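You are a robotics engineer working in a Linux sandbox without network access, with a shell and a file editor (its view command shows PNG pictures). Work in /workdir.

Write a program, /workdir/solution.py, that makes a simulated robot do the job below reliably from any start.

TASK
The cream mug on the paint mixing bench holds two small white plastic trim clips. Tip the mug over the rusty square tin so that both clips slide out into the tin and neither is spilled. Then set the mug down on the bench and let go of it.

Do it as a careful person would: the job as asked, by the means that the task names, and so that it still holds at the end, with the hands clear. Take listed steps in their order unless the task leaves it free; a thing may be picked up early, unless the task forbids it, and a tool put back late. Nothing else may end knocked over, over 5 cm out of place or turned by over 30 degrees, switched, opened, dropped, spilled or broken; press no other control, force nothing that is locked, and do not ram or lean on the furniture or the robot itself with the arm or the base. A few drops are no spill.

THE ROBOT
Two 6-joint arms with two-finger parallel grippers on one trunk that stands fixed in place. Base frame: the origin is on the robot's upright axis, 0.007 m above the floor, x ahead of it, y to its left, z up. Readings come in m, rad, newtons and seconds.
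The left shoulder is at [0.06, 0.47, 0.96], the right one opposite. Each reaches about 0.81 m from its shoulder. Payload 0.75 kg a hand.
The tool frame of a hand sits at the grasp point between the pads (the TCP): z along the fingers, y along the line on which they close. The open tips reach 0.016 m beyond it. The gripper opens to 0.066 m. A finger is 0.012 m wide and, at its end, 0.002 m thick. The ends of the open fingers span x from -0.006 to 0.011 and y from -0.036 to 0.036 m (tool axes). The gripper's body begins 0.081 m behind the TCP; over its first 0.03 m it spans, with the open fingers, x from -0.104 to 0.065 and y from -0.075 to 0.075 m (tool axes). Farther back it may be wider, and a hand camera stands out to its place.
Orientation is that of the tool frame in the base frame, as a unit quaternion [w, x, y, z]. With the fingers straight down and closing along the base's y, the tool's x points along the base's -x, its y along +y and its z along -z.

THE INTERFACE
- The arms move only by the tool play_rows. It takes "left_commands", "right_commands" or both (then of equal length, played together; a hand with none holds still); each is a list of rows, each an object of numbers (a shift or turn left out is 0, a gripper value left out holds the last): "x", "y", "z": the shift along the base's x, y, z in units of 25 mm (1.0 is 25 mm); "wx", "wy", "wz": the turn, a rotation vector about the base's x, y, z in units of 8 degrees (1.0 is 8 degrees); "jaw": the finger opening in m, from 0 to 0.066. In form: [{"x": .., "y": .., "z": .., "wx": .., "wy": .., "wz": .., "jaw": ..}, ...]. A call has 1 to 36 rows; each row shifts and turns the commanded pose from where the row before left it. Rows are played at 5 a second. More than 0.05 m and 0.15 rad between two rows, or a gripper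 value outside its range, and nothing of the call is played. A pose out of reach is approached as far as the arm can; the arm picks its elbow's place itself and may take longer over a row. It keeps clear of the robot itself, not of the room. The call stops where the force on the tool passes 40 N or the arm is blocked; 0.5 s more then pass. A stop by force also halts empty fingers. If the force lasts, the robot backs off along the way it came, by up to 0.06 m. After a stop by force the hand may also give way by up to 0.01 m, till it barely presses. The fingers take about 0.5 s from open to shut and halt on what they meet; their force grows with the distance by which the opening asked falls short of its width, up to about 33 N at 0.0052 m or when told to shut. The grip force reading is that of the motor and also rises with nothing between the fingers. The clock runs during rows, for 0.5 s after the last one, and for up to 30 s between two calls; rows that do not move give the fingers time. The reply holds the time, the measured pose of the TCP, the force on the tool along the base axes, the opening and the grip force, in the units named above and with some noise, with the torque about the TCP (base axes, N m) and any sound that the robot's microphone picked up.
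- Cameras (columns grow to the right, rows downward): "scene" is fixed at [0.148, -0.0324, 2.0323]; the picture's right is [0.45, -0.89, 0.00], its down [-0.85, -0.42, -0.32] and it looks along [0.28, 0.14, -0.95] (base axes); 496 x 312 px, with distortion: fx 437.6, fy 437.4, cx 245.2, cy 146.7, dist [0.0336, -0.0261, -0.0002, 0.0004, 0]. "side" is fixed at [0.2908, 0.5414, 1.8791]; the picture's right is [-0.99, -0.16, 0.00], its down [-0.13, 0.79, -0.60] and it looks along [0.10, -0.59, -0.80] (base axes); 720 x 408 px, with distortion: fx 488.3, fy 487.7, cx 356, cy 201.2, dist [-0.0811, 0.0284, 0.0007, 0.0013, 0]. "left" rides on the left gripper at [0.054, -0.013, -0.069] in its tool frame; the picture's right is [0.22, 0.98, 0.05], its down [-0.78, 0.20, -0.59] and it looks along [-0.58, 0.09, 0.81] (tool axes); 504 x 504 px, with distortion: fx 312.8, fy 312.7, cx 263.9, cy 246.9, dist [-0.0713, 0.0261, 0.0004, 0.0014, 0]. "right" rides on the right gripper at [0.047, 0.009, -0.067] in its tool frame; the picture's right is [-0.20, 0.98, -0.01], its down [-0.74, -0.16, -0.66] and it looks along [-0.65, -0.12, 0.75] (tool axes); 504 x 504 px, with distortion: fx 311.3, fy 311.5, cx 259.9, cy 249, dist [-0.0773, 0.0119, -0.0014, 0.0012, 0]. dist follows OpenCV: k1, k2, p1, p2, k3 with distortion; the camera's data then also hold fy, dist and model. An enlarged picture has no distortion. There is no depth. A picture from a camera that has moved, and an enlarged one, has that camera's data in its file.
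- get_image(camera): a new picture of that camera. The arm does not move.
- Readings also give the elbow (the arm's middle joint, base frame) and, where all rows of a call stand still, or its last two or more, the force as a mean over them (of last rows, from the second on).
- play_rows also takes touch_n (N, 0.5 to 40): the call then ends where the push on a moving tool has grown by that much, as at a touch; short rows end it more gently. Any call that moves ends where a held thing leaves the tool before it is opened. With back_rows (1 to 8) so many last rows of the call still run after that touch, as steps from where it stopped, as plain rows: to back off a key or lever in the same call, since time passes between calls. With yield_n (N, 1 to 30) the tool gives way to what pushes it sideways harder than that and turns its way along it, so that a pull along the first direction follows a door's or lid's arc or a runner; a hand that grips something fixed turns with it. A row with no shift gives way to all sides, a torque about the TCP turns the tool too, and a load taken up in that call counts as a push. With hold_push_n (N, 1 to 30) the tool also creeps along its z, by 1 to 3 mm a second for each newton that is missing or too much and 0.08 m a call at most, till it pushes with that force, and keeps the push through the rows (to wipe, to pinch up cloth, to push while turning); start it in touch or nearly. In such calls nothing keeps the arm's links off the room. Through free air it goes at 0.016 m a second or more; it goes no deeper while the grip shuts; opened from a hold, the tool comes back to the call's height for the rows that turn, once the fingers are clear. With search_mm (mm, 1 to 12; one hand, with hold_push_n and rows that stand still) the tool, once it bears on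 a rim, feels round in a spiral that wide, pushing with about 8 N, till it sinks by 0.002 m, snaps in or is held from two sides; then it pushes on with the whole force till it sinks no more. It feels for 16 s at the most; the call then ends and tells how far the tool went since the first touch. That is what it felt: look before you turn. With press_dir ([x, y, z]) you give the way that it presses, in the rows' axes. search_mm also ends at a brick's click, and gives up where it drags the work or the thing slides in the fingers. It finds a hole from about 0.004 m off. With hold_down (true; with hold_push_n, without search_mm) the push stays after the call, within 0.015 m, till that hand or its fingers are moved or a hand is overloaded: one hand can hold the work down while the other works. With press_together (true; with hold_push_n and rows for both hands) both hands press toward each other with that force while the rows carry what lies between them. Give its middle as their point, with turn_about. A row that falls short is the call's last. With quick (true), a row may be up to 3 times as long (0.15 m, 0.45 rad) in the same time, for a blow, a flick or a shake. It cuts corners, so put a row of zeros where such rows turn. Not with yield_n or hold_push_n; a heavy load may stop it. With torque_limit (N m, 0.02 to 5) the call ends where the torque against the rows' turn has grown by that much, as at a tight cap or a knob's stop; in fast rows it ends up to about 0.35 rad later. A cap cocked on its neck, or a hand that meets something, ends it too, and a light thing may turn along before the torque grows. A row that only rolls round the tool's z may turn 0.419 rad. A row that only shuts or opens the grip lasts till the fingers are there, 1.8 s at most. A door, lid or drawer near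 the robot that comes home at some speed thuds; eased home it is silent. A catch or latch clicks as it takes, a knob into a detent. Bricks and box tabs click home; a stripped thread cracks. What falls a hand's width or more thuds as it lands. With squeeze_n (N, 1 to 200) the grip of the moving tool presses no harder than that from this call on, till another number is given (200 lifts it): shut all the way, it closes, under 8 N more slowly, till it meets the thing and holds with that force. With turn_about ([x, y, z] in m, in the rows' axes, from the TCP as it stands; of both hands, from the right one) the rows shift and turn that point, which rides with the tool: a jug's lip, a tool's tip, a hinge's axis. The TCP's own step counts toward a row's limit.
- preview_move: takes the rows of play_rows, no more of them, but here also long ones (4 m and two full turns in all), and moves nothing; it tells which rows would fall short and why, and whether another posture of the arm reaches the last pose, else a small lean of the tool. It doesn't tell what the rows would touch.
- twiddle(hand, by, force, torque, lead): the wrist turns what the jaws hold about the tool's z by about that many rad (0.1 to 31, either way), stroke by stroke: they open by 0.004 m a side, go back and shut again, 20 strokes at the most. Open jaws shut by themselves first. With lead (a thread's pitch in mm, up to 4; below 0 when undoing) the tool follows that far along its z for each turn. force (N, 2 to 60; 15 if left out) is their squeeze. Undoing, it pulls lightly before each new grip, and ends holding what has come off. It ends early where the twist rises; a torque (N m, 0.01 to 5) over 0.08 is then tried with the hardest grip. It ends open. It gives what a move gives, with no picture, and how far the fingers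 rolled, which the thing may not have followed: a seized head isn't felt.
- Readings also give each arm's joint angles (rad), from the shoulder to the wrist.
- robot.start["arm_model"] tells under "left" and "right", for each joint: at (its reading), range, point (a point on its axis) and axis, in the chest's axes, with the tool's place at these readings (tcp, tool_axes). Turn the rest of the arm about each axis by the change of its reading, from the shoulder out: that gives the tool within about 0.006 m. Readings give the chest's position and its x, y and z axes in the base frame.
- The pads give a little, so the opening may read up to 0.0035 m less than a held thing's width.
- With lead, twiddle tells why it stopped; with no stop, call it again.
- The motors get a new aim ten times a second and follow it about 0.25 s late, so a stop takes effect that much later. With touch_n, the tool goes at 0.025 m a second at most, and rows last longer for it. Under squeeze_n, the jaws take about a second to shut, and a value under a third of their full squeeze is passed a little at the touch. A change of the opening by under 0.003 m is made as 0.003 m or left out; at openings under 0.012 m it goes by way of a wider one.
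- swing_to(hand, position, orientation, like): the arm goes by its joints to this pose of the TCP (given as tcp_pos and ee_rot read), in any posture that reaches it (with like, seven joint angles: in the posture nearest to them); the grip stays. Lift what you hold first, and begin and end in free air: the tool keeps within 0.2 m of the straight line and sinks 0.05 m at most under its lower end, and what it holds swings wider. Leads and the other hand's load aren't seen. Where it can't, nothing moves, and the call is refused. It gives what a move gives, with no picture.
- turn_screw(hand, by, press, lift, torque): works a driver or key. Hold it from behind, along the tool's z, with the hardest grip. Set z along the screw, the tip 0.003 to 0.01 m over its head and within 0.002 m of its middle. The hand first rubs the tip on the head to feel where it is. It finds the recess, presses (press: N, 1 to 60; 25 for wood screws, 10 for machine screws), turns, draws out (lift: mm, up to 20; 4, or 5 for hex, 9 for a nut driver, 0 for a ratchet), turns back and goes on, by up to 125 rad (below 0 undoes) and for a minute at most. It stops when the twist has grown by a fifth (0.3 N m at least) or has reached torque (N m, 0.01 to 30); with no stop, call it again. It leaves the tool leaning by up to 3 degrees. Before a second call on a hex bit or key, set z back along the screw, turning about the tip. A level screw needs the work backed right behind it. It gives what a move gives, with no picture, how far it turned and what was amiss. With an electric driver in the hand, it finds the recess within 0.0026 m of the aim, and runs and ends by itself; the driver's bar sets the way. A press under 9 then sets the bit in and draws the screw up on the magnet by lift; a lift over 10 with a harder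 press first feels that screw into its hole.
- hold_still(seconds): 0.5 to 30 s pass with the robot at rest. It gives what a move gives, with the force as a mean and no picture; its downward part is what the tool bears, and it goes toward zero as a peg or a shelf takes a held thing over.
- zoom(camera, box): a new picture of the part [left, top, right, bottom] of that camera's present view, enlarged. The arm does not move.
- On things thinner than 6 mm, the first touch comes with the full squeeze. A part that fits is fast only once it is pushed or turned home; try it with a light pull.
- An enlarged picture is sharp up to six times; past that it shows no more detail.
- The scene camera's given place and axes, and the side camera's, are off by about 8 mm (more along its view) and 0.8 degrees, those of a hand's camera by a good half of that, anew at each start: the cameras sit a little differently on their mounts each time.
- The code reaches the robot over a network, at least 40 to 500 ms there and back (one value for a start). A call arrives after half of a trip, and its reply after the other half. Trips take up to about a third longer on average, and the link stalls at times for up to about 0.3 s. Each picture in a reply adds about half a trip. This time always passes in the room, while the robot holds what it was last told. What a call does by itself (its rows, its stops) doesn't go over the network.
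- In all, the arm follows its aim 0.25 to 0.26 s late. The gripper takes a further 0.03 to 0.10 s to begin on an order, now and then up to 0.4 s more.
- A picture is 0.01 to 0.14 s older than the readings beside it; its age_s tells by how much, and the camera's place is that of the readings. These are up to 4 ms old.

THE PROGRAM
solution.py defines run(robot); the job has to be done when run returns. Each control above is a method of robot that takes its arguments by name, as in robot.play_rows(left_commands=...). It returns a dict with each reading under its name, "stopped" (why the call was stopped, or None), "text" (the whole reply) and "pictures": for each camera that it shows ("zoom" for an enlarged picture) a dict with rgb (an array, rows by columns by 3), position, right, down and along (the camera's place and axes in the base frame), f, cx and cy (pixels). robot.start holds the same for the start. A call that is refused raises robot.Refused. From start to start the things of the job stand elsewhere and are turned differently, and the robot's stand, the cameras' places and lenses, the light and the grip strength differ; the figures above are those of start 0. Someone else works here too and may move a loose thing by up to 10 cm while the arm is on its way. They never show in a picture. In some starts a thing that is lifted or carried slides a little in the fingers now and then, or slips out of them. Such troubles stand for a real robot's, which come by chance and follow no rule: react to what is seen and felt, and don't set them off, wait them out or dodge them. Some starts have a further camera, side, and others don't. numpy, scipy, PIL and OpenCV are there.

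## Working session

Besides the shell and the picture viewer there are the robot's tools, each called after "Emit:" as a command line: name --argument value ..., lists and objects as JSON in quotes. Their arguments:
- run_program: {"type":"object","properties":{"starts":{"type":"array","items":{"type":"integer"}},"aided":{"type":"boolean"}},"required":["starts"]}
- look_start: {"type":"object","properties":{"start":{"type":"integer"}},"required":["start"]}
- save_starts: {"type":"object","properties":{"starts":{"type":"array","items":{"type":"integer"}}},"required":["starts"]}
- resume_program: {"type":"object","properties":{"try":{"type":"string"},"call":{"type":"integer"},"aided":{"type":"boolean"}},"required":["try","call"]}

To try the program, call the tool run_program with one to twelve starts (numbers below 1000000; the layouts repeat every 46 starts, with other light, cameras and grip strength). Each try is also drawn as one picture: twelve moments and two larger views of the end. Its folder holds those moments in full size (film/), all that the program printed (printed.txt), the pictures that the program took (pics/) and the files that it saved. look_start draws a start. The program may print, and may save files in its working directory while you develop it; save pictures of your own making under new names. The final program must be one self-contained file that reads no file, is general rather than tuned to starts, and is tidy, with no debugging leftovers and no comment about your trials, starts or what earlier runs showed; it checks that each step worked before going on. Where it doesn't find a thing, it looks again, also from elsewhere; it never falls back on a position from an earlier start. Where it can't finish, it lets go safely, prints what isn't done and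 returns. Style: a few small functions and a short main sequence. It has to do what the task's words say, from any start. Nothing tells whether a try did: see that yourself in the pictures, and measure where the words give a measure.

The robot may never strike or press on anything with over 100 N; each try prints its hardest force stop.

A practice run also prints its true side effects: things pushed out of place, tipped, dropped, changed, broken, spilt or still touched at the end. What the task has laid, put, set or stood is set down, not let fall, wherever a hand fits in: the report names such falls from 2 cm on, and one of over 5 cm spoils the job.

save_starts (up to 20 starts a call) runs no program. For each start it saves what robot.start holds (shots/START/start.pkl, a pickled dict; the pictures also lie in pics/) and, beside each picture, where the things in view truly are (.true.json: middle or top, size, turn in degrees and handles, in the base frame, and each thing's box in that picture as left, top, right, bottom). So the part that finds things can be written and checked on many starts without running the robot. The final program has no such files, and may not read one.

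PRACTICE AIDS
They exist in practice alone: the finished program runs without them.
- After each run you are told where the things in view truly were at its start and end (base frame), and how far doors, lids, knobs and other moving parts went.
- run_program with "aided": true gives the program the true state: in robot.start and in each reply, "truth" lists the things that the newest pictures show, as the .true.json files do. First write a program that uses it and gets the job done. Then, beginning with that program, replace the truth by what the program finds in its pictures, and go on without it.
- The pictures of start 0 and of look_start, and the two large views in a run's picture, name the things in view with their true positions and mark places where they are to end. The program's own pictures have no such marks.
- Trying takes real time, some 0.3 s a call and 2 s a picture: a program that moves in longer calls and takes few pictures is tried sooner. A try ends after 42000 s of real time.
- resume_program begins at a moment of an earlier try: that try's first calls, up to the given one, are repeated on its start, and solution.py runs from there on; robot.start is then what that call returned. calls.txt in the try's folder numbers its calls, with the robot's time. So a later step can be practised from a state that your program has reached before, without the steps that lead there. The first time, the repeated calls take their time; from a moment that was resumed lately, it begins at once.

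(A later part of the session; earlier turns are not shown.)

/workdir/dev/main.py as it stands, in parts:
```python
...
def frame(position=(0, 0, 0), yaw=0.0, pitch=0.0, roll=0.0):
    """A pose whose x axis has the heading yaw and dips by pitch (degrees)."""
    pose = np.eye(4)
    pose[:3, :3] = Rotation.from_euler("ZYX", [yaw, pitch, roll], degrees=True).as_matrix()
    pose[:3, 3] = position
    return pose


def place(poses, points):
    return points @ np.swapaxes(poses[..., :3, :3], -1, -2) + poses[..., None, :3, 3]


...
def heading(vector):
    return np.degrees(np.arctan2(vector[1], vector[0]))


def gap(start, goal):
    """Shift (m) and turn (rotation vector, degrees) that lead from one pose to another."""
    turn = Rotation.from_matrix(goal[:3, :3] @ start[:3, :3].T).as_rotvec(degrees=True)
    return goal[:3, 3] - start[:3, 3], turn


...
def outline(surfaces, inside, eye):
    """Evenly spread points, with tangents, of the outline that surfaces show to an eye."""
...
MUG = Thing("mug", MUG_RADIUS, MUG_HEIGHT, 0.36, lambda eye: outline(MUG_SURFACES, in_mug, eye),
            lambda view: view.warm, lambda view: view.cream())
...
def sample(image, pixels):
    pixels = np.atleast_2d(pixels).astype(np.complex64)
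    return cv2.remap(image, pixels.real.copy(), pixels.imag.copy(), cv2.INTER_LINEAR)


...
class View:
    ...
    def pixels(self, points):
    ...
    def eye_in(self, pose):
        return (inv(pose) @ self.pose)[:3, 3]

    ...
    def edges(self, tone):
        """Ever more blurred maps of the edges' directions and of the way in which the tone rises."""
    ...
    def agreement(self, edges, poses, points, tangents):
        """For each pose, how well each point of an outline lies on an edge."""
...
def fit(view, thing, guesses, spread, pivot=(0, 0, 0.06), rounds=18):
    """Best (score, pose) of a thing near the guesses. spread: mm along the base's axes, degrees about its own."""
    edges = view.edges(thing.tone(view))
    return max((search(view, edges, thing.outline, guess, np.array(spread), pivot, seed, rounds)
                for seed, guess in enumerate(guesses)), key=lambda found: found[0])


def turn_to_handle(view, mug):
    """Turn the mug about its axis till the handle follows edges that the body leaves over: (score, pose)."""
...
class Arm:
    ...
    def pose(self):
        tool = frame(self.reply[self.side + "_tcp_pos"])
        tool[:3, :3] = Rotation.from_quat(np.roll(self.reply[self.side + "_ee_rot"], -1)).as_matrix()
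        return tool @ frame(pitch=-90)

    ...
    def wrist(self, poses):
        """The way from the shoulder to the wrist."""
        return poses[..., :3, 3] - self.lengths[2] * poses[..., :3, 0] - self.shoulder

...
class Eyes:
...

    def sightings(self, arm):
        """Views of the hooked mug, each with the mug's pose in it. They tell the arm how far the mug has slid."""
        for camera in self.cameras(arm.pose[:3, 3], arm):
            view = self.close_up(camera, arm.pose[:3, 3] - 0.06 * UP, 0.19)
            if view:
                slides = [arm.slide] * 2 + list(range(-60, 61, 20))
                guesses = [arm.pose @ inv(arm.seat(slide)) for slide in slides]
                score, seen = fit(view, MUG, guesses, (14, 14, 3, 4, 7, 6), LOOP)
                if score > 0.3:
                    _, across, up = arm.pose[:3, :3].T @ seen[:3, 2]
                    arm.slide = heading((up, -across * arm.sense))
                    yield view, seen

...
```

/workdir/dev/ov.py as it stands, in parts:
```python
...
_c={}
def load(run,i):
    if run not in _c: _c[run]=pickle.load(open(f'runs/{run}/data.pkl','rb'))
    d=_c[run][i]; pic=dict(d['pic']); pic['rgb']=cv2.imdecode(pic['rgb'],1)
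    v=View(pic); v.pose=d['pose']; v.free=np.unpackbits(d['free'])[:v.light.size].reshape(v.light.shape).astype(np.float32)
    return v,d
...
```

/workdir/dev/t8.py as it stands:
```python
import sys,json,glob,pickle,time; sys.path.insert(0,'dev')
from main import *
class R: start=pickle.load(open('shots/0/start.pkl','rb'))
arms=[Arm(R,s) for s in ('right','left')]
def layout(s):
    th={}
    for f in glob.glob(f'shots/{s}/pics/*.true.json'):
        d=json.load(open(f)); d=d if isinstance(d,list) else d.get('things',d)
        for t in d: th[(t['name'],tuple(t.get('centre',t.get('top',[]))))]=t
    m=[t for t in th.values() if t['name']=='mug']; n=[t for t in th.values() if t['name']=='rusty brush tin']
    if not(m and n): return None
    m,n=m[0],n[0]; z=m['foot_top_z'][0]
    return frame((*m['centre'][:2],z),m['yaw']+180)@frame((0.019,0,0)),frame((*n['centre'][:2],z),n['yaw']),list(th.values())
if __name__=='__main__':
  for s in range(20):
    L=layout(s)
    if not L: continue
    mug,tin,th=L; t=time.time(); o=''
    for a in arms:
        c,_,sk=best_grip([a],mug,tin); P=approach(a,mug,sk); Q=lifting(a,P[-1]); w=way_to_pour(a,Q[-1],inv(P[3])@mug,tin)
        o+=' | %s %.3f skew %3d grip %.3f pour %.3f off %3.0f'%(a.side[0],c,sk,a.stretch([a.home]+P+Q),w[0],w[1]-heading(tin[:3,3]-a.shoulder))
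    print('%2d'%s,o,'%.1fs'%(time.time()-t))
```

View /workdir/view/scene.png

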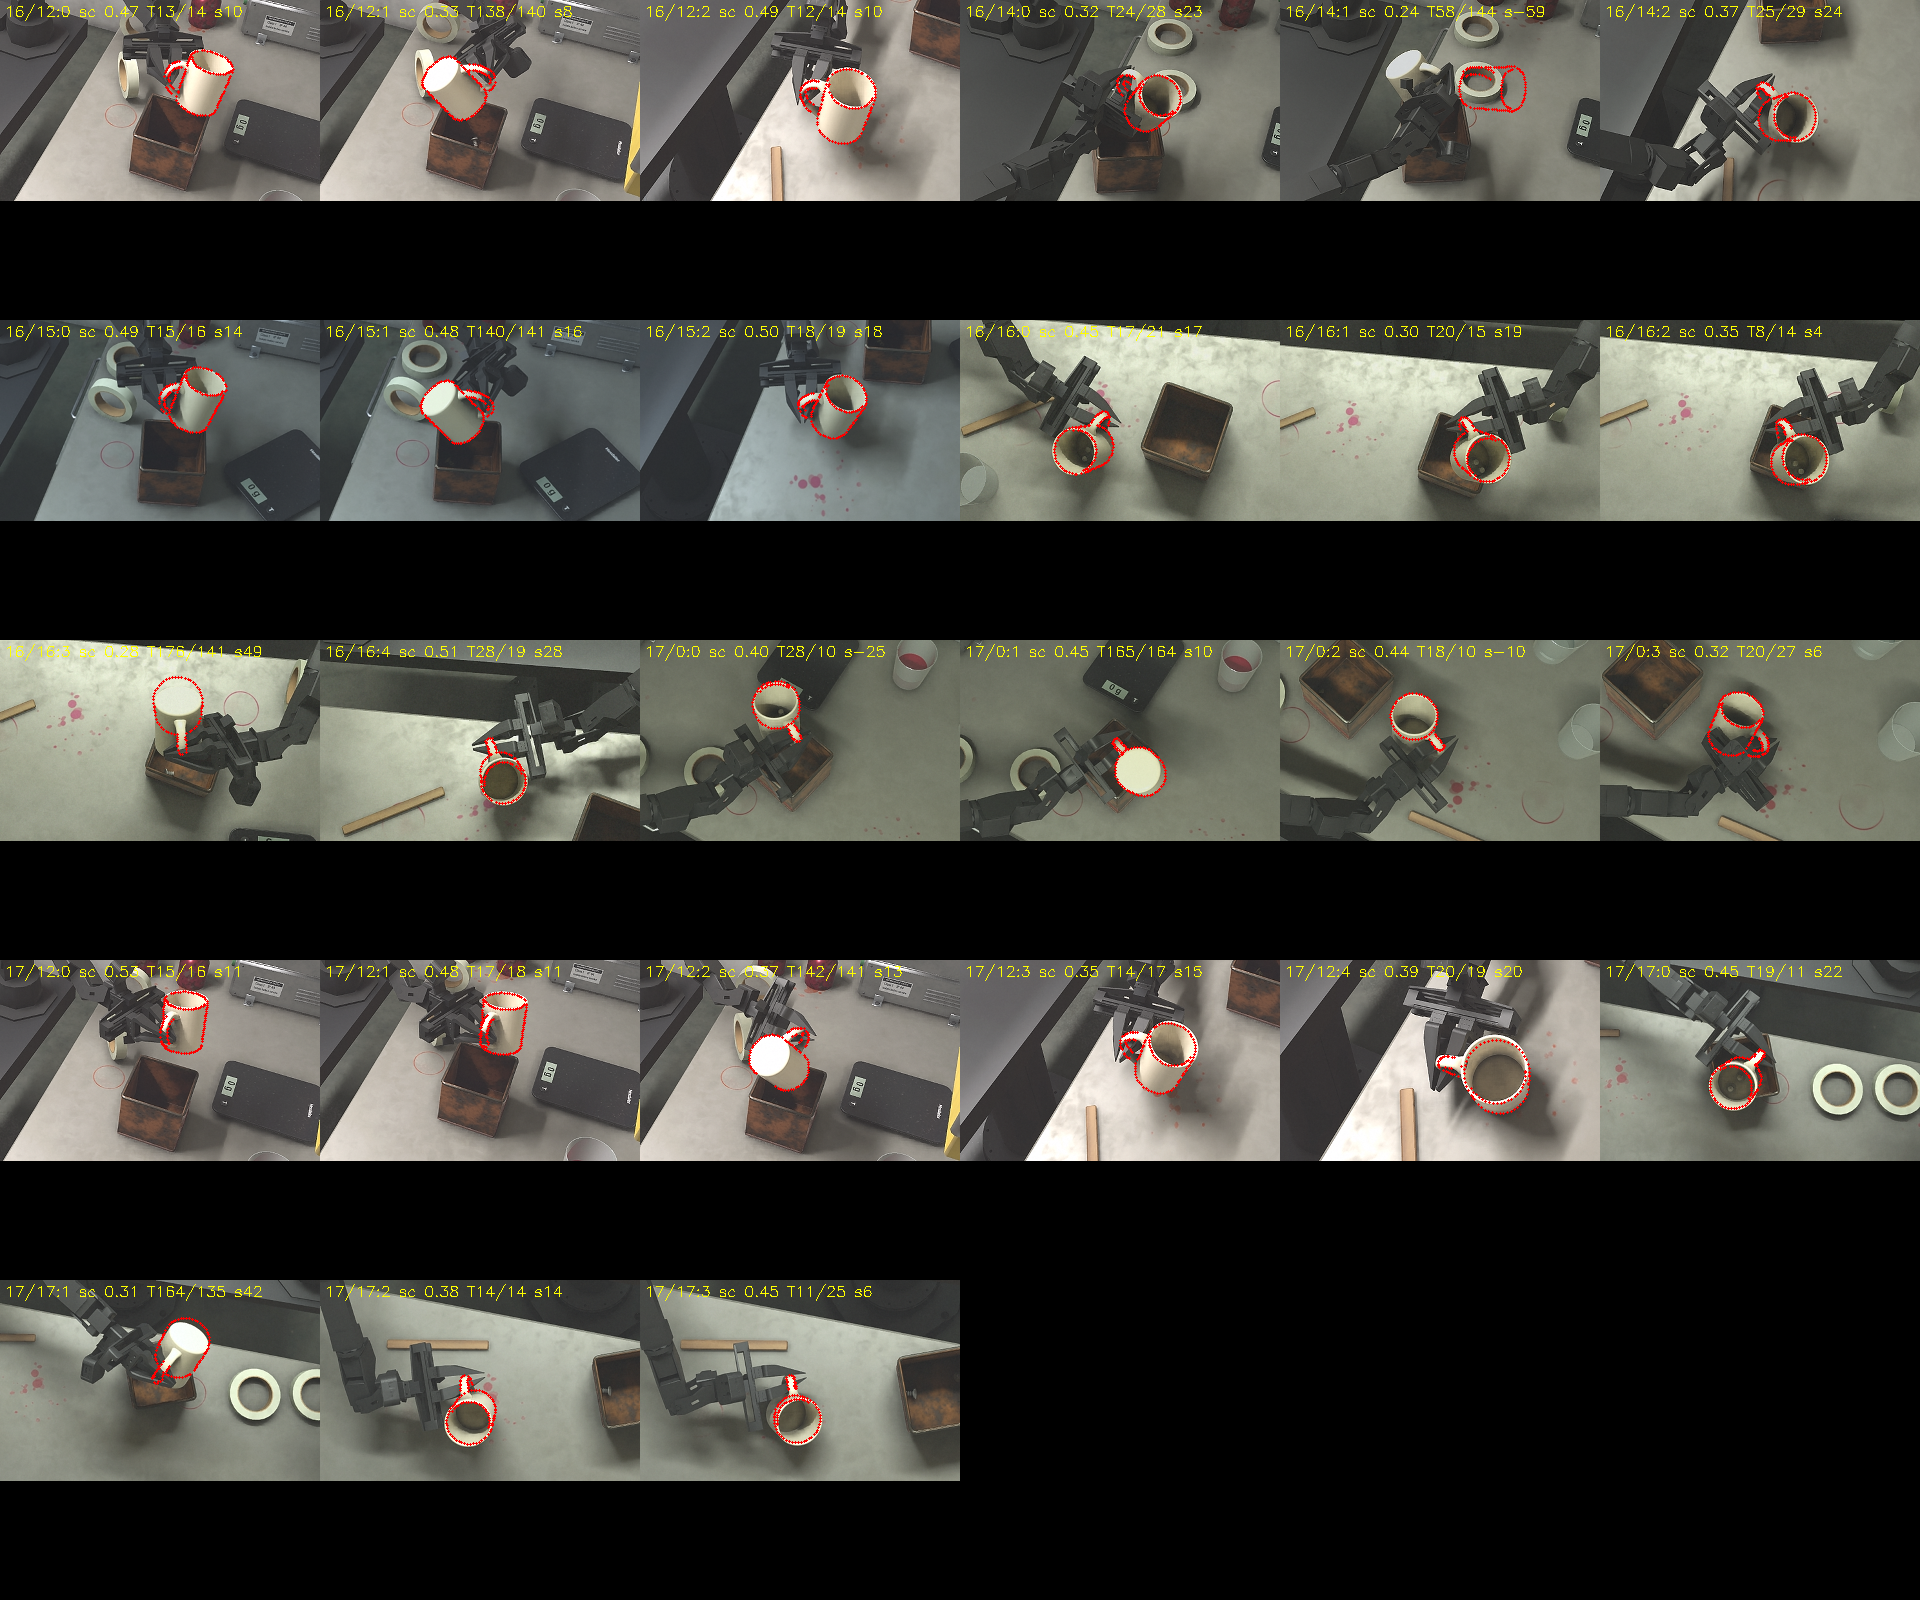

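View /workdir/view/side.png

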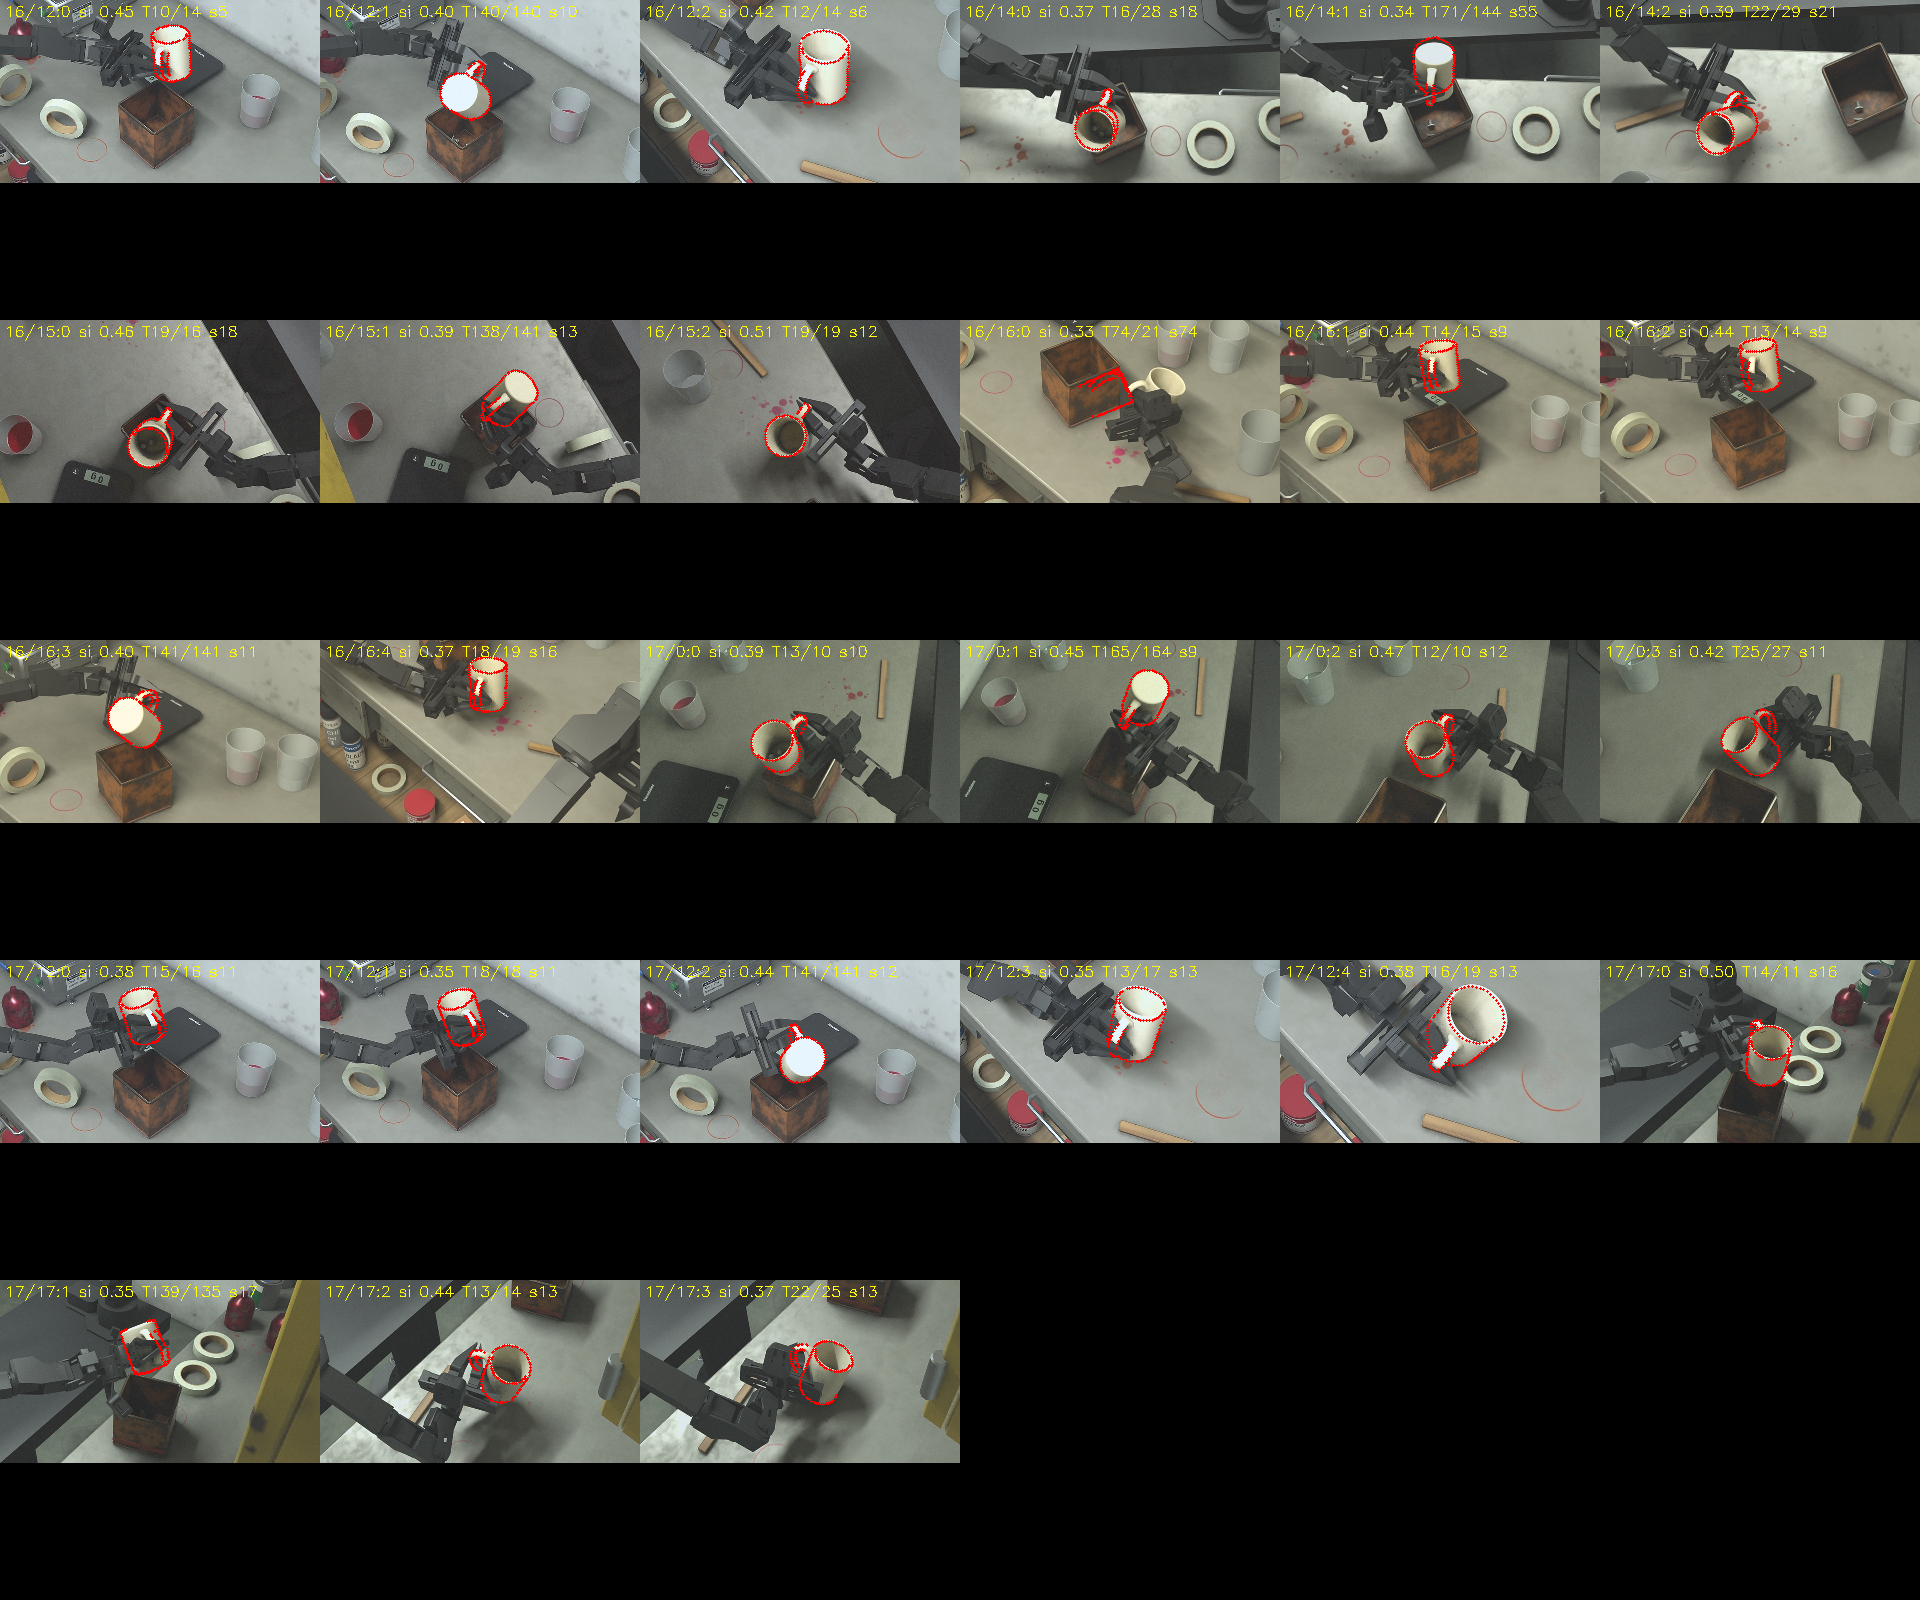

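```bash
cd /workdir && grep -n -i "swing" runs/017_start9/calls.txt | cut -c1-330 | head -12; grep -E "retire|take" runs/017_start9/log.txt | cut -c1-110 | head -12; grep -h -B1 -A3 "jaw.* w 2[34]" runs/016_start{12,14,15,16}/log.txt | grep -E "sink|retire|set_down|jaw" | cut -c1-150; sed -n '/def retire/,/^class/p' dev/main_v5.py
```

```text
6:6 5.8 s swing_to
20:20 23.6 s swing_to
27:27 31.6 s swing_to
41:41 49.6 s swing_to
48:48 57.4 s swing_to
67:67 74.7 s swing_to
81:81 92.5 s swing_to
88:88 100.4 s swing_to
102:102 118.2 s swing_to
109:109 126.4 s swing_to
126:126 146.7 s swing_to
133:133 154.8 s swing_to
8.0 r take 7 343.3 -190.9 1037.3 59.7 42.1 0.6 w 66.1/0 F 12 e0.006 j-145,-31,133 ([0.455, -0.114, 0.936], 164
18.0 r retire 7 328.5 -226.3 994.5 59.9 21.9 4.0 w 66.1/0 F 15 e0.006 j-68,-34,54 ([0.455, -0.114, 0.936], 164
19.8 r retire 6 329.7 -226.7 1127.9 59.4 -4.2 0.6 w 66.1/0 F 8 e0.004 j-53,-47,46 ([0.455, -0.114, 0.936], 164
33.6 r take 7 350.0 -196.3 1034.3 65.2 42.0 1.3 w 66.1/0 F 13 e0.005 j-136,-37,120 ([0.455, -0.114, 0.936], 16
43.8 r retire 7 333.7 -224.6 988.6 62.6 19.0 2.6 w 66.1/0 F 15 e0.005 j-65,-42,46 ([0.455, -0.114, 0.936], 164
45.7 r retire 6 336.3 -225.0 1129.1 62.4 -4.2 0.5 w 66.1/0 F 9 e0.004 j-58,-52,49 ([0.455, -0.114, 0.936], 164
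59.4 r take 7 339.4 -193.0 1047.8 60.0 40.2 0.8 w 66.1/0 F 12 e0.006 j-143,-32,132 ([0.455, -0.114, 0.936], 16
69.8 r retire 8 329.6 -226.3 993.6 59.8 21.6 3.7 w 66.1/0 F 14 e0.006 j-67,-35,52 ([0.455, -0.114, 0.936], 164
71.6 r retire 6 329.9 -226.2 1129.0 59.7 -4.2 0.3 w 66.1/0 F 8 e0.004 j-54,-48,46 ([0.455, -0.114, 0.936], 164
76.6 r take 7 347.7 -191.3 1041.8 59.3 41.7 0.3 w 66.1/0 F 11 e0.006 j-145,-32,133 ([0.455, -0.114, 0.936], 16
86.9 r retire 7 329.8 -225.2 993.6 60.2 21.5 3.6 w 66.1/0 F 14 e0.006 j-67,-35,52 ([0.455, -0.114, 0.936], 164
88.7 r retire 6 331.2 -225.7 1128.3 60.1 -4.0 0.7 w 66.1/0 F 9 e0.004 j-55,-48,47 ([0.455, -0.114, 0.936], 164
22.4 l jaw 8 397.6 -55.8 947.9 -70.9 21.7 2.4 w 24.1/0 F 4 st 0.880 j-133 ([0.468, -0.112, 0.928], 175.0, 0) 
19.7 r jaw 8 392.3 -181.5 954.8 60.1 20.4 -8.0 w 24.0/0 F 4 st 0.880 j-155 ([0.465, -0.142, 0.926], 172.0, 0) 
87.6 r set_down 3 410.5 -79.6 928.9 66.8 17.3 -15.1 w 14.4/0 F 12 st inf j-167 ([0.468, -0.119, 0.926], 140.0, 0) 
89.9 r jaw 8 409.4 -78.5 930.9 67.2 17.6 -15.2 w 24.0/0 F 11 st inf j-167 ([0.47, -0.116, 0.926], 136.0, 0) 
91.9 r set_down 6 408.3 -96.8 924.3 66.5 21.0 -0.9 w 24.2/0 F 15 st 0.880 j-149 ([0.471, -0.118, 0.926], 138.0, 0) 
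93.0 r set_down 2 406.4 -100.7 921.0 66.1 20.9 -1.0 w 24.2/0 F 11 st 0.880 j-151 ([0.471, -0.118, 0.926], 138.0, 0) 
95.3 r jaw 8 406.4 -100.7 921.0 66.1 20.9 -1.0 w 24.2/0 F 11 st 0.880 j-151 ([0.471, -0.118, 0.926], 138.0, 0) 
97.5 r retire 7 379.9 -163.7 952.8 66.1 20.9 -1.0 w 24.2/0 F 13 st 0.880 j-145 ([0.471, -0.118, 0.926], 138.0, 0) 
99.4 r retire 6 379.4 -166.9 1096.6 65.3 58.7 -0.8 w 24.2/0 F 13 st 0.880 j-33 ([0.471, -0.118, 0.926], 138.0, 0) 
102.0 r jaw 8 379.9 -166.7 1097.2 65.6 59.3 -0.6 w 66.0/0 F 14 st 0.880 j-32 ([0.471, -0.118, 0.926], 138.0, 0) 
28.0 r jaw 8 527.8 -169.2 964.1 11.1 19.0 1.1 w 23.8/0 F 3 st 0.880 j135 ([0.637, -0.155, 0.931], -170.0, 0) 
75.8 r sink 1 475.1 -50.5 933.4 12.7 20.3 1.6 w 10.2/26 F 6 st 0.880 j125 ([0.524, -0.056, 0.931], -175.0, 0) 
78.7 r jaw 8 475.0 -50.4 933.5 12.6 20.3 1.7 w 24.4/0 F 1 st 0.880 j125 ([0.524, -0.056, 0.931], -175.0, 0) 
80.9 r retire 7 409.0 -67.1 943.2 11.9 21.5 -0.2 w 24.4/0 F 18 st 0.880 j125 ([0.524, -0.056, 0.931], -175.0, 0) 
83.0 r retire 6 397.1 -83.7 1103.6 11.7 58.7 1.0 w 24.4/0 F 23 st 0.885 j48 ([0.524, -0.056, 0.931], -175.0, 0) 
85.7 r jaw 8 396.7 -82.9 1104.4 11.9 59.3 1.1 w 66.0/0 F 8 st 0.889 j47 ([0.524, -0.056, 0.931], -175.0, 0) 
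114.9 l jaw 8 448.4 -16.1 955.8 -60.9 19.4 3.2 w 24.0/0 F 4 st 0.880 j-149 ([0.524, -0.056, 0.931], -175.0, 0) 
190.8 l set_down 1 479.0 -108.5 941.1 -67.2 15.9 16.6 w 14.4/0 F 15 st 0.880 j-139 ([0.524, -0.078, 0.936], -154.0, 8) 
194.6 l jaw 8 477.0 -110.3 941.8 -67.4 15.7 16.9 w 24.4/0 F 3 st 0.880 j-140 ([0.529, -0.085, 0.931], -142.0, 0) 
196.9 l set_down 7 477.8 -89.2 913.1 -66.8 23.6 -0.1 w 24.4/0 F 21 st 0.880 j-105 ([0.529, -0.085, 0.931], -142.0, 0) 
198.6 l set_down 4 477.1 -87.7 928.0 -66.8 23.7 -0.3 w 24.4/0 F 19 st 0.880 j-100 ([0.529, -0.085, 0.931], -142.0, 0) 
201.1 l jaw 8 477.1 -87.7 928.0 -66.8 23.7 -0.3 w 24.4/0 F 19 st 0.880 j-100 ([0.529, -0.085, 0.931], -142.0, 0) 
203.3 l retire 7 450.9 -27.8 972.3 -66.7 23.3 -0.2 w 24.4/0 F 19 st 0.880 j-110 ([0.529, -0.085, 0.931], -142.0, 0) 
205.6 l retire 7 388.2 45.5 1091.2 -67.9 59.6 -1.0 w 24.4/0 F 7 st 0.883 j-19 ([0.529, -0.085, 0.931], -142.0, 0) 
208.2 l jaw 8 387.8 46.3 1093.9 -67.0 60.1 -0.3 w 66.0/0 F 6 st 0.886 j-19 ([0.529, -0.085, 0.931], -142.0, 0) 
24.3 r jaw 8 510.2 -131.3 962.8 56.1 21.0 -4.2 w 24.1/0 F 5 st 0.880 j-136 ([0.593, -0.093, 0.934], 166.0, 0) 
56.2 r set_down 1 548.8 -35.6 947.7 67.2 15.8 -15.9 w 14.0/0 F 7 st 0.880 j-139 ([0.593, -0.073, 0.941], 149.0, 9) 
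58.5 r jaw 8 548.5 -35.2 947.3 67.1 15.9 -15.7 w 23.5/0 F 2 st 0.880 j-138 ([0.597, -0.074, 0.941], 150.0, 9) 
60.8 r set_down 7 546.4 -55.9 926.4 66.8 22.3 0.0 w 23.8/0 F 16 st 0.880 j-116 ([0.597, -0.068, 0.934], 147.0, 0) 
61.9 r set_down 2 544.5 -56.5 927.3 67.1 22.9 0.6 w 23.5/0 F 21 st 0.880 j-114 ([0.597, -0.068, 0.934], 147.0, 0) 
63.1 r set_down 2 542.2 -55.3 930.2 67.2 23.4 1.0 w 23.5/0 F 11 st 0.880 j-112 ([0.597, -0.068, 0.934], 147.0, 0) 
64.0 r set_down 1 542.2 -55.3 932.4 67.4 23.5 1.2 w 23.5/0 F 9 st 0.880 j-111 ([0.597, -0.068, 0.934], 147.0, 0) 
66.3 r jaw 8 542.3 -55.2 932.6 67.3 23.6 1.1 w 23.5/0 F 9 st 0.880 j-111 ([0.597, -0.068, 0.934], 147.0, 0) 
68.4 r retire 7 521.6 -115.2 977.6 66.9 22.7 0.8 w 23.5/0 F 19 st 0.880 j-112 ([0.597, -0.068, 0.934], 147.0, 0) 
70.4 r retire 6 472.3 -149.8 1105.4 67.3 58.4 -1.0 w 23.5/0 F 18 st 0.885 j-39 ([0.597, -0.068, 0.934], 147.0, 0) 
72.7 r jaw 8 471.0 -150.4 1108.8 67.1 58.9 -1.2 w 66.1/0 F 22 st 0.889 j-38 ([0.597, -0.068, 0.934], 147.0, 0) 
102.7 r jaw 8 503.6 -17.1 956.2 -20.6 19.3 -1.5 w 24.1/0 F 14 st 0.969 j94 ([0.597, -0.068, 0.934], 147.0, 0) 
140.7 r sink 1 428.2 -95.3 955.9 10.6 18.3 -1.8 w 9.2/27 F 4 st 0.880 j128 ([0.469, -0.099, 0.94], -176.0, 8) 
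143.0 r jaw 8 428.1 -95.7 956.0 10.4 18.2 -2.4 w 24.4/0 F 3 st 0.880 j128 ([0.467, -0.099, 0.934], -174.0, 0) 
145.1 r retire 7 360.3 -107.3 972.7 10.1 18.9 -3.6 w 24.4/0 F 18 st 0.880 j125 ([0.467, -0.099, 0.934], -174.0, 0) 
147.0 r retire 6 356.5 -108.1 1101.7 9.7 58.8 0.9 w 24.4/0 F 17 st 0.880 j54 ([0.467, -0.099, 0.934], -174.0, 0) 
149.4 r jaw 8 356.3 -107.7 1101.9 9.8 59.1 1.0 w 66.1/0 F 12 st 0.880 j54 ([0.467, -0.099, 0.934], -174.0, 0) 
277.7 l jaw 8 380.3 -61.6 957.7 -76.2 23.6 4.6 w 24.1/0 F 12 st 0.880 j-121 ([0.467, -0.099, 0.934], -174.0, 0) 
345.6 l set_down 4 401.2 -161.0 942.5 -77.1 15.7 15.7 w 12.9/0 F 17 st 0.884 j-132 ([0.464, -0.119, 0.94], -159.0, 9) 
347.9 l jaw 8 399.3 -162.6 943.4 -77.3 15.9 15.8 w 23.5/0 F 17 st 0.885 j-131 ([0.467, -0.123, 0.94], -158.0, 8) 
350.0 l set_down 7 396.8 -142.5 916.1 -76.9 23.0 0.3 w 23.8/0 F 23 st 0.880 j-105 ([0.466, -0.128, 0.934], -149.0, 0) 
351.3 l set_down 3 397.5 -140.6 925.6 -76.8 23.3 0.1 w 23.8/0 F 15 st 0.880 j-100 ([0.466, -0.128, 0.934], -149.0, 0) 
353.6 l jaw 8 397.8 -140.4 925.7 -76.8 23.3 0.1 w 23.8/0 F 16 st 0.880 j-100 ([0.466, -0.128, 0.934], -149.0, 0) 
355.8 l retire 7 384.6 -76.1 969.0 -76.4 22.8 0.3 w 23.8/0 F 20 st 0.880 j-111 ([0.466, -0.128, 0.934], -149.0, 0) 
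357.9 l retire 7 331.0 7.6 1095.2 -77.3 59.7 -0.6 w 23.8/0 F 10 st 0.887 j-23 ([0.466, -0.128, 0.934], -149.0, 0) 
360.2 l jaw 8 330.3 8.6 1096.9 -77.4 59.8 -0.7 w 65.8/0 F 3 st 0.888 j-22 ([0.466, -0.128, 0.934], -149.0, 0) 
    def retire(self):
        """Let go, draw the fingers back and go home over the top of everything."""
        self.slide = None
        self.jaw(max(self.opening, AJAR))
        self.shift(0.005 * UP - 0.075 * self.pose[:3, 0], pace=0.5)
        x, y, z = self.pose[:3, 3]
        above = frame((x, y, max(z, SEARCH_LEVEL + 0.21)), heading(self.pose[:3, 0]), 60)
        self.move(self.drawn_in(above), 0.02)
        self.jaw(OPEN)
        self.move(self.home, 0.03)


class Eyes:
```

```bash
cd /workdir && cat > dev/k1.py <<'E'
import sys; sys.path.insert(0,'dev')
from t8 import *
np.set_printoptions(precision=3,suppress=True,linewidth=200)
m=R.start['arm_model']['right']; a=arms[0]; print(a.lengths,a.shoulder); print(np.array(m['range'])); print(np.array(m['point']),np.array(m['axis']),m['at'])
def fk(q):
    T=np.eye(4)
    for qi,at,p,ax in zip(q,m['at'],m['point'],m['axis']):
        X=np.eye(4); X[:3,:3]=Rotation.from_rotvec(np.array(ax)*(qi-at)).as_matrix(); X[:3,3]=p-X[:3,:3]@p; T=T@X
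    E=np.eye(4); E[:3,:3]=np.array(m['tool_axes']).T; E[:3,3]=m['tcp']
    return frame((0,0,.96))@T@E@frame(pitch=-90)
q0=np.array(R.start['right_joint angles'])
if __name__=='__main__':
  for q1 in ([0.6,-0.5,0,1.9,0,-0.7,0],[0.6,-0.5,0,2.2,0,-0.7,0],[0.6,-0.7,0,2.3,0,-0.6,0]):
    print(q1)
    for s in np.linspace(0,1,7):
        T=fk(q0+s*(q1-q0)); print(T[:3,3],Rotation.from_matrix(T[:3,:3]).as_euler('ZYX',True),norm(a.wrist(T)))
    print(inv(frame(a.shoulder,heading(T[:3,0])))@T)
E
python3 dev/k1.py 2>&1 | grep -v -i warn
```

```text
[0.306 0.3   0.2  ] [ 0.06 -0.47  0.96]
[[-3.054  3.054]
 [-1.815  1.222]
 [ 0.     0.   ]
 [ 0.035  3.107]
 [-3.054  3.054]
 [-1.833  2.199]
 [-3.054  3.054]]
[[ 0.06  -0.47  -0.048]
 [ 0.06  -0.47   0.   ]
 [ 0.06  -0.47   0.   ]
 [ 0.017 -0.47   0.303]
 [ 0.207 -0.47   0.366]
 [ 0.301 -0.47   0.398]
 [ 0.301 -0.47   0.293]] [[ 0.     0.     1.   ]
 [ 0.001  1.     0.   ]
 [ 0.     0.     0.   ]
 [ 0.001  1.     0.   ]
 [ 0.948 -0.001  0.317]
 [ 0.     1.     0.002]
 [-0.006  0.002 -1.   ]] [-0.00087, -0.3372, 0.0, 1.58528, 0.00157, 1.89979, 0.00314]
[0.6, -0.5, 0, 1.9, 0, -0.7, 0]
[ 0.301 -0.47   1.158] [157.528  89.713 157.703] 0.46540611276392174
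[ 0.372 -0.438  1.166] [ 5.979 66.898  0.423] 0.455045130208852
[ 0.427 -0.395  1.203] [11.555 43.531  0.261] 0.4443841997898692
[ 0.452 -0.348  1.263] [17.228 20.164  0.19 ] 0.4334335184873019
[ 0.444 -0.308  1.333] [22.929 -3.203  0.139] 0.4222008719173705
[ 0.402 -0.283  1.402] [ 28.647 -26.571   0.094] 0.41069158347857365
[ 0.335 -0.282  1.456] [ 34.382 -49.938   0.044] 0.3989088989420445
[[ 0.644 -0.001 -0.765  0.333]
 [-0.     1.    -0.001  0.   ]
 [ 0.765  0.     0.644  0.496]
 [ 0.     0.     0.     1.   ]]
[0.6, -0.5, 0, 2.2, 0, -0.7, 0]
[ 0.301 -0.47   1.158] [157.528  89.713 157.703] 0.46540611276392174
[ 0.367 -0.439  1.148] [ 6.012 69.763  0.458] 0.44490997264222
[ 0.419 -0.397  1.16 ] [11.565 49.26   0.275] 0.42325783108833326
[ 0.448 -0.35   1.191] [17.231 28.758  0.196] 0.4005091343519761
[ 0.449 -0.306  1.234] [22.929  8.256  0.14 ] 0.37672424609967453
[ 0.421 -0.273  1.28 ] [ 28.647 -12.247   0.092] 0.35196421733022853
[ 0.369 -0.259  1.321] [ 34.382 -32.749   0.044] 0.32629085396395935
[[ 0.841 -0.    -0.541  0.374]
 [ 0.     1.    -0.001  0.   ]
 [ 0.541  0.001  0.841  0.361]
 [ 0.     0.     0.     1.   ]]
[0.6, -0.7, 0, 2.3, 0, -0.6, 0]
[ 0.301 -0.47   1.158] [157.528  89.713 157.703] 0.46540611276392174
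[ 0.356 -0.44   1.151] [ 6.012 69.763  0.457] 0.44147311654899657
[ 0.398 -0.401  1.165] [11.567 49.26   0.275] 0.4159835033848303
[ 0.418 -0.359  1.198] [17.233 28.758  0.195] 0.389029990060987
[ 0.412 -0.321  1.241] [22.932  8.256  0.14 ] 0.3607090589860535
[ 0.379 -0.296  1.287] [ 28.649 -12.247   0.092] 0.3311205456025446
[ 0.324 -0.289  1.327] [ 34.382 -32.749   0.044] 0.30036742306853736
[[ 0.841 -0.    -0.541  0.32 ]
 [ 0.     1.    -0.001  0.   ]
 [ 0.541  0.001  0.841  0.367]
 [ 0.     0.     0.     1.   ]]
```

```bash
cd /workdir && cat > dev/t15.py <<'E'
"""tone variants on logged mug fits"""
import sys,glob,os; sys.path.insert(0,'dev')
from ov import *
import main, ov
from multiprocessing import Pool
tones={'warm':lambda v:v.warm,
 'clip':lambda v:v.warm-3*np.maximum(v.red-np.median(v.red)-0.08,0),
 'w-r':lambda v:v.warm-v.red,
 'w-1.5r':lambda v:v.warm-1.5*v.red,
 'w-r+l':lambda v:v.warm-v.red+0.2*v.light,
 'clip+l':lambda v:v.warm-3*np.maximum(v.red-np.median(v.red)-0.08,0)+0.1*v.light}
def one(run):
    out=[]; load(run,0)
    for i,d in enumerate(ov._c[run]):
        if d['thing']!='mug' or d['who'] not in('locate','sightings') or d['score']<0.36 or (d['who']=='locate' and max(d['spread'])>2): continue
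        v,d=load(run,i); kind='held' if d['who']=='sightings' else 'hand' if v.pose[2,3]<1.25 else 'fixed'
        sh=MUG.outline(v.eye_in(d['found'])); n=max(sample(v.free,v.pixels(place(d['found'],sh[0]))).sum(),1)
        out.append((kind,run,i,[v.agreement(v.edges(np.float32(t(v)))[0],d['found'],*sh).sum()/n for t in tones.values()]))
    ov._c.clear(); return out
if __name__=='__main__':
    runs=[os.path.basename(os.path.dirname(f)) for f in sorted(glob.glob('runs/01[567]*/data.pkl'))]
    R=sum(Pool(2).map(one,runs),[]); print(list(tones))
    for k in 'fixed','hand','held':
        S=np.array([r[3] for r in R if r[0]==k]); print(k,len(S),'mean',S.mean(0).round(3),'p5',np.percentile(S,5,axis=0).round(3),'worst loss',(S-S[:,:1]).min(0).round(3))
E
time python3 dev/t15.py
```

```text
['warm', 'clip', 'w-r', 'w-1.5r', 'w-r+l', 'clip+l']
fixed 72 mean [0.475 0.476 0.466 0.459 0.531 0.528] p5 [0.408 0.413 0.397 0.387 0.466 0.453] worst loss [ 0.    -0.004 -0.054 -0.073 -0.02   0.003]
hand 171 mean [0.587 0.588 0.563 0.541 0.587 0.607] p5 [0.497 0.464 0.47  0.445 0.44  0.457] worst loss [ 0.    -0.077 -0.061 -0.108 -0.163 -0.085]
held 22 mean [0.426 0.433 0.424 0.419 0.478 0.484] p5 [0.294 0.294 0.293 0.292 0.302 0.326] worst loss [ 0.    -0.001 -0.032 -0.051 -0.04  -0.009]
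real	0m44.610s
user	1m14.107s
sys	0m9.271s
```

```bash
cd /workdir && cat > dev/t16.py <<'E'
"""re-run locate on logged hand views"""
import sys,glob,os; sys.path.insert(0,'dev')
from ov import *
import main, ov
from multiprocessing import Pool
tones={'warm':lambda v:v.warm,
 'a':lambda v:np.float32(v.warm-4*np.maximum(v.red-np.median(v.red)-0.13,0)+0.1*v.light)}
def one(run):
    out=[]; load(run,0); n=0
    for i,d in enumerate(ov._c[run]):
        if d['thing']!='mug' or d['who']!='locate' or max(d['spread'])<14 or d['pose'][2,3]>1.25: continue
        n+=1
        if n>6: break
        v,d=load(run,i); o='%s:%d'%(run,i)
        for t in tones.values():
            main.MUG=MUG._replace(tone=t); g=d['guesses'][0]
            s,p=fit(v,main.MUG,d['guesses'],d['spread']); hs,q=turn_to_handle(v,p)
            o+=' | %.2f d%2.0f y%4.0f h%.2f y%4.0f'%(s,norm(gap(g,p)[0])*1000,gap(g,p)[1][2],hs,gap(g,q)[1][2])
        out.append(o)
    ov._c.clear(); return out
if __name__=='__main__':
    runs=[os.path.basename(os.path.dirname(f)) for f in sorted(glob.glob('runs/01[67]*/data.pkl'))]
    print('\n'.join(sum(Pool(2).map(one,runs),[])))
E
time python3 dev/t16.py
```

```text
016_start0:6 | 0.58 d38 y  -1 h0.38 y  -1 | 0.67 d37 y  -1 h0.48 y  -1
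016_start0:19 | 0.57 d36 y  -1 h0.33 y  -1 | 0.66 d35 y  -1 h0.41 y  -1
016_start0:32 | 0.60 d37 y   0 h0.83 y   0 | 0.67 d37 y   0 h0.91 y   0
016_start12:6 | 0.57 d10 y   2 h0.67 y   2 | 0.60 d10 y   2 h0.76 y   2
016_start14:6 | 0.56 d31 y   1 h0.53 y   1 | 0.62 d29 y   3 h0.65 y   3
016_start15:6 | 0.60 d24 y   0 h0.42 y   0 | 0.68 d24 y   0 h0.52 y   0
016_start15:19 | 0.58 d15 y   2 h0.61 y   1 | 0.65 d17 y  -0 h0.71 y  -1
016_start16:6 | 0.61 d 9 y   2 h0.70 y   3 | 0.67 d 9 y   2 h0.81 y   2
016_start16:20 | 0.60 d 5 y  -1 h0.66 y  -1 | 0.70 d13 y   2 h0.72 y   2
016_start16:33 | 0.62 d12 y   2 h0.74 y   2 | 0.66 d13 y  -2 h0.79 y  -2
016_start16:44 | 0.60 d11 y   1 h0.72 y   1 | 0.64 d12 y  -2 h0.79 y  -2
016_start16:55 | 0.61 d12 y   2 h0.72 y   2 | 0.65 d13 y  -1 h0.80 y  -1
016_start16:66 | 0.60 d11 y   1 h0.74 y   1 | 0.65 d12 y  -1 h0.79 y  -1
016_start17:6 | 0.59 d15 y   1 h0.41 y   1 | 0.65 d15 y   1 h0.41 y   1
016_start17:19 | 0.57 d 4 y  -2 h0.72 y  -2 | 0.63 d 4 y  -2 h0.79 y  -2
016_start4:6 | 0.61 d16 y   4 h0.80 y   3 | 0.63 d13 y   1 h0.85 y   0
016_start4:21 | 0.60 d16 y   4 h0.78 y   4 | 0.65 d12 y   1 h0.84 y   1
016_start4:38 | 0.62 d28 y   2 h0.47 y   2 | 0.71 d28 y   2 h0.55 y   2
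016_start4:51 | 0.60 d17 y   5 h0.77 y   5 | 0.66 d11 y   1 h0.86 y   1
016_start9:6 | 0.58 d16 y  -1 h0.76 y  -0 | 0.65 d16 y  -1 h0.85 y  -0
016_start9:17 | 0.59 d16 y  -1 h0.77 y  -1 | 0.66 d16 y  -1 h0.86 y  -1
016_start9:28 | 0.57 d16 y  -1 h0.74 y  -1 | 0.66 d16 y  -1 h0.84 y  -1
016_start9:39 | 0.58 d16 y  -1 h0.77 y  -1 | 0.65 d16 y  -1 h0.86 y  -1
016_start9:52 | 0.58 d16 y  -1 h0.76 y  -1 | 0.66 d16 y  -1 h0.85 y  -1
016_start9:63 | 0.54 d16 y  -3 h0.71 y  -3 | 0.65 d16 y  -1 h0.83 y  -1
017_start0:8 | 0.58 d34 y  -2 h0.34 y  -2 | 0.64 d33 y  -2 h0.44 y  -2
017_start0:11 | 0.59 d 1 y  -0 h0.31 y  -0 | 0.63 d 2 y  -0 h0.40 y  -0
017_start0:14 | 0.65 d 1 y   0 h0.41 y   0 | 0.67 d 1 y   0 h0.44 y   0
017_start0:25 | 0.61 d36 y  -0 h0.77 y  -0 | 0.69 d36 y  -0 h0.83 y  -0
017_start0:28 | 0.62 d 2 y   0 h0.85 y   0 | 0.68 d 2 y   0 h0.89 y   0
017_start0:31 | 0.68 d 4 y  -1 h0.84 y  -1 | 0.68 d 4 y  -1 h0.84 y  -1
017_start12:10 | 0.58 d 8 y   2 h0.61 y   1 | 0.61 d 8 y   2 h0.68 y   2
017_start12:13 | 0.60 d11 y  -5 h0.69 y  -5 | 0.65 d10 y  -6 h0.70 y  -6
017_start17:8 | 0.57 d17 y   2 h0.74 y   2 | 0.64 d17 y   1 h0.81 y   2
017_start17:11 | 0.57 d 3 y  -3 h0.64 y  -3 | 0.66 d 2 y  -1 h0.84 y  -1
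017_start17:14 | 0.63 d 8 y   3 h0.82 y   3 | 0.64 d 7 y   3 h0.82 y   3
017_start9:8 | 0.53 d 6 y  -0 h0.64 y  -0 | 0.62 d 6 y  -1 h0.79 y  -1
017_start9:11 | 0.53 d18 y  19 h0.50 y -58 | 0.57 d19 y  -4 h0.54 y  -4
017_start9:21 | 0.50 d12 y  -2 h0.62 y  -2 | 0.58 d12 y  -0 h0.77 y  -0
017_start9:24 | 0.51 d18 y  22 h0.56 y -52 | 0.57 d18 y  -2 h0.55 y  -2
017_start9:34 | 0.52 d 7 y  -0 h0.61 y  -0 | 0.62 d 7 y  -1 h0.76 y  -1
017_start9:37 | 0.53 d18 y  19 h0.54 y -60 | 0.58 d19 y  -4 h0.55 y  -3
real	0m28.436s
user	0m49.682s
sys	0m1.262s
```

```bash
cd /workdir && head -3 dev/t[1-79].py dev/t1[0234].py | cut -c1-160; grep -l likely_places dev/t*.py
```

```text
==> dev/t1.py <==
from vis import *; from tile import tile
import pickle,glob,sys,time
np.set_printoptions(precision=1,suppress=True,linewidth=200)

==> dev/t2.py <==
from t1 import *
from scipy.optimize import minimize
O=[o for o in pickle.load(open('dev/fits.pkl','rb')) if o[1] in('near','at') or (o[1]=='lift' and o[0][-1] in '0357')]

==> dev/t3.py <==
from t1 import *
ims=[]
for r in sorted(glob.glob('runs/006*')):

==> dev/t4.py <==
from t1 import *
import os,json
def truth(s):

==> dev/t5.py <==
from t1 import *
import json
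ims=[]

==> dev/t6.py <==
import sys; sys.path.insert(0,'dev')
from ov import *
import ov

==> dev/t7.py <==
import sys; sys.path.insert(0,'dev')
from ov import *
ims=[]

==> dev/t9.py <==
from t8 import *
np.set_printoptions(precision=3,suppress=True)
a=arms[0]; print(a.lengths)

==> dev/t10.py <==
import sys; sys.path.insert(0,'dev')
from t8 import *
for s in range(20):

==> dev/t12.py <==
import sys; sys.path.insert(0,'dev')
from t8 import *
a=arms[0]; print(np.degrees(R.start['arm_model']['right']['range']).round(), a.lengths, a.shoulder)

==> dev/t13.py <==
import sys; sys.path.insert(0,'dev')
from t8 import *
for s in range(20):

==> dev/t14.py <==
import sys; sys.path.insert(0,'dev')
from t8 import *
def cup_outline(eye):
dev/t4.py
```

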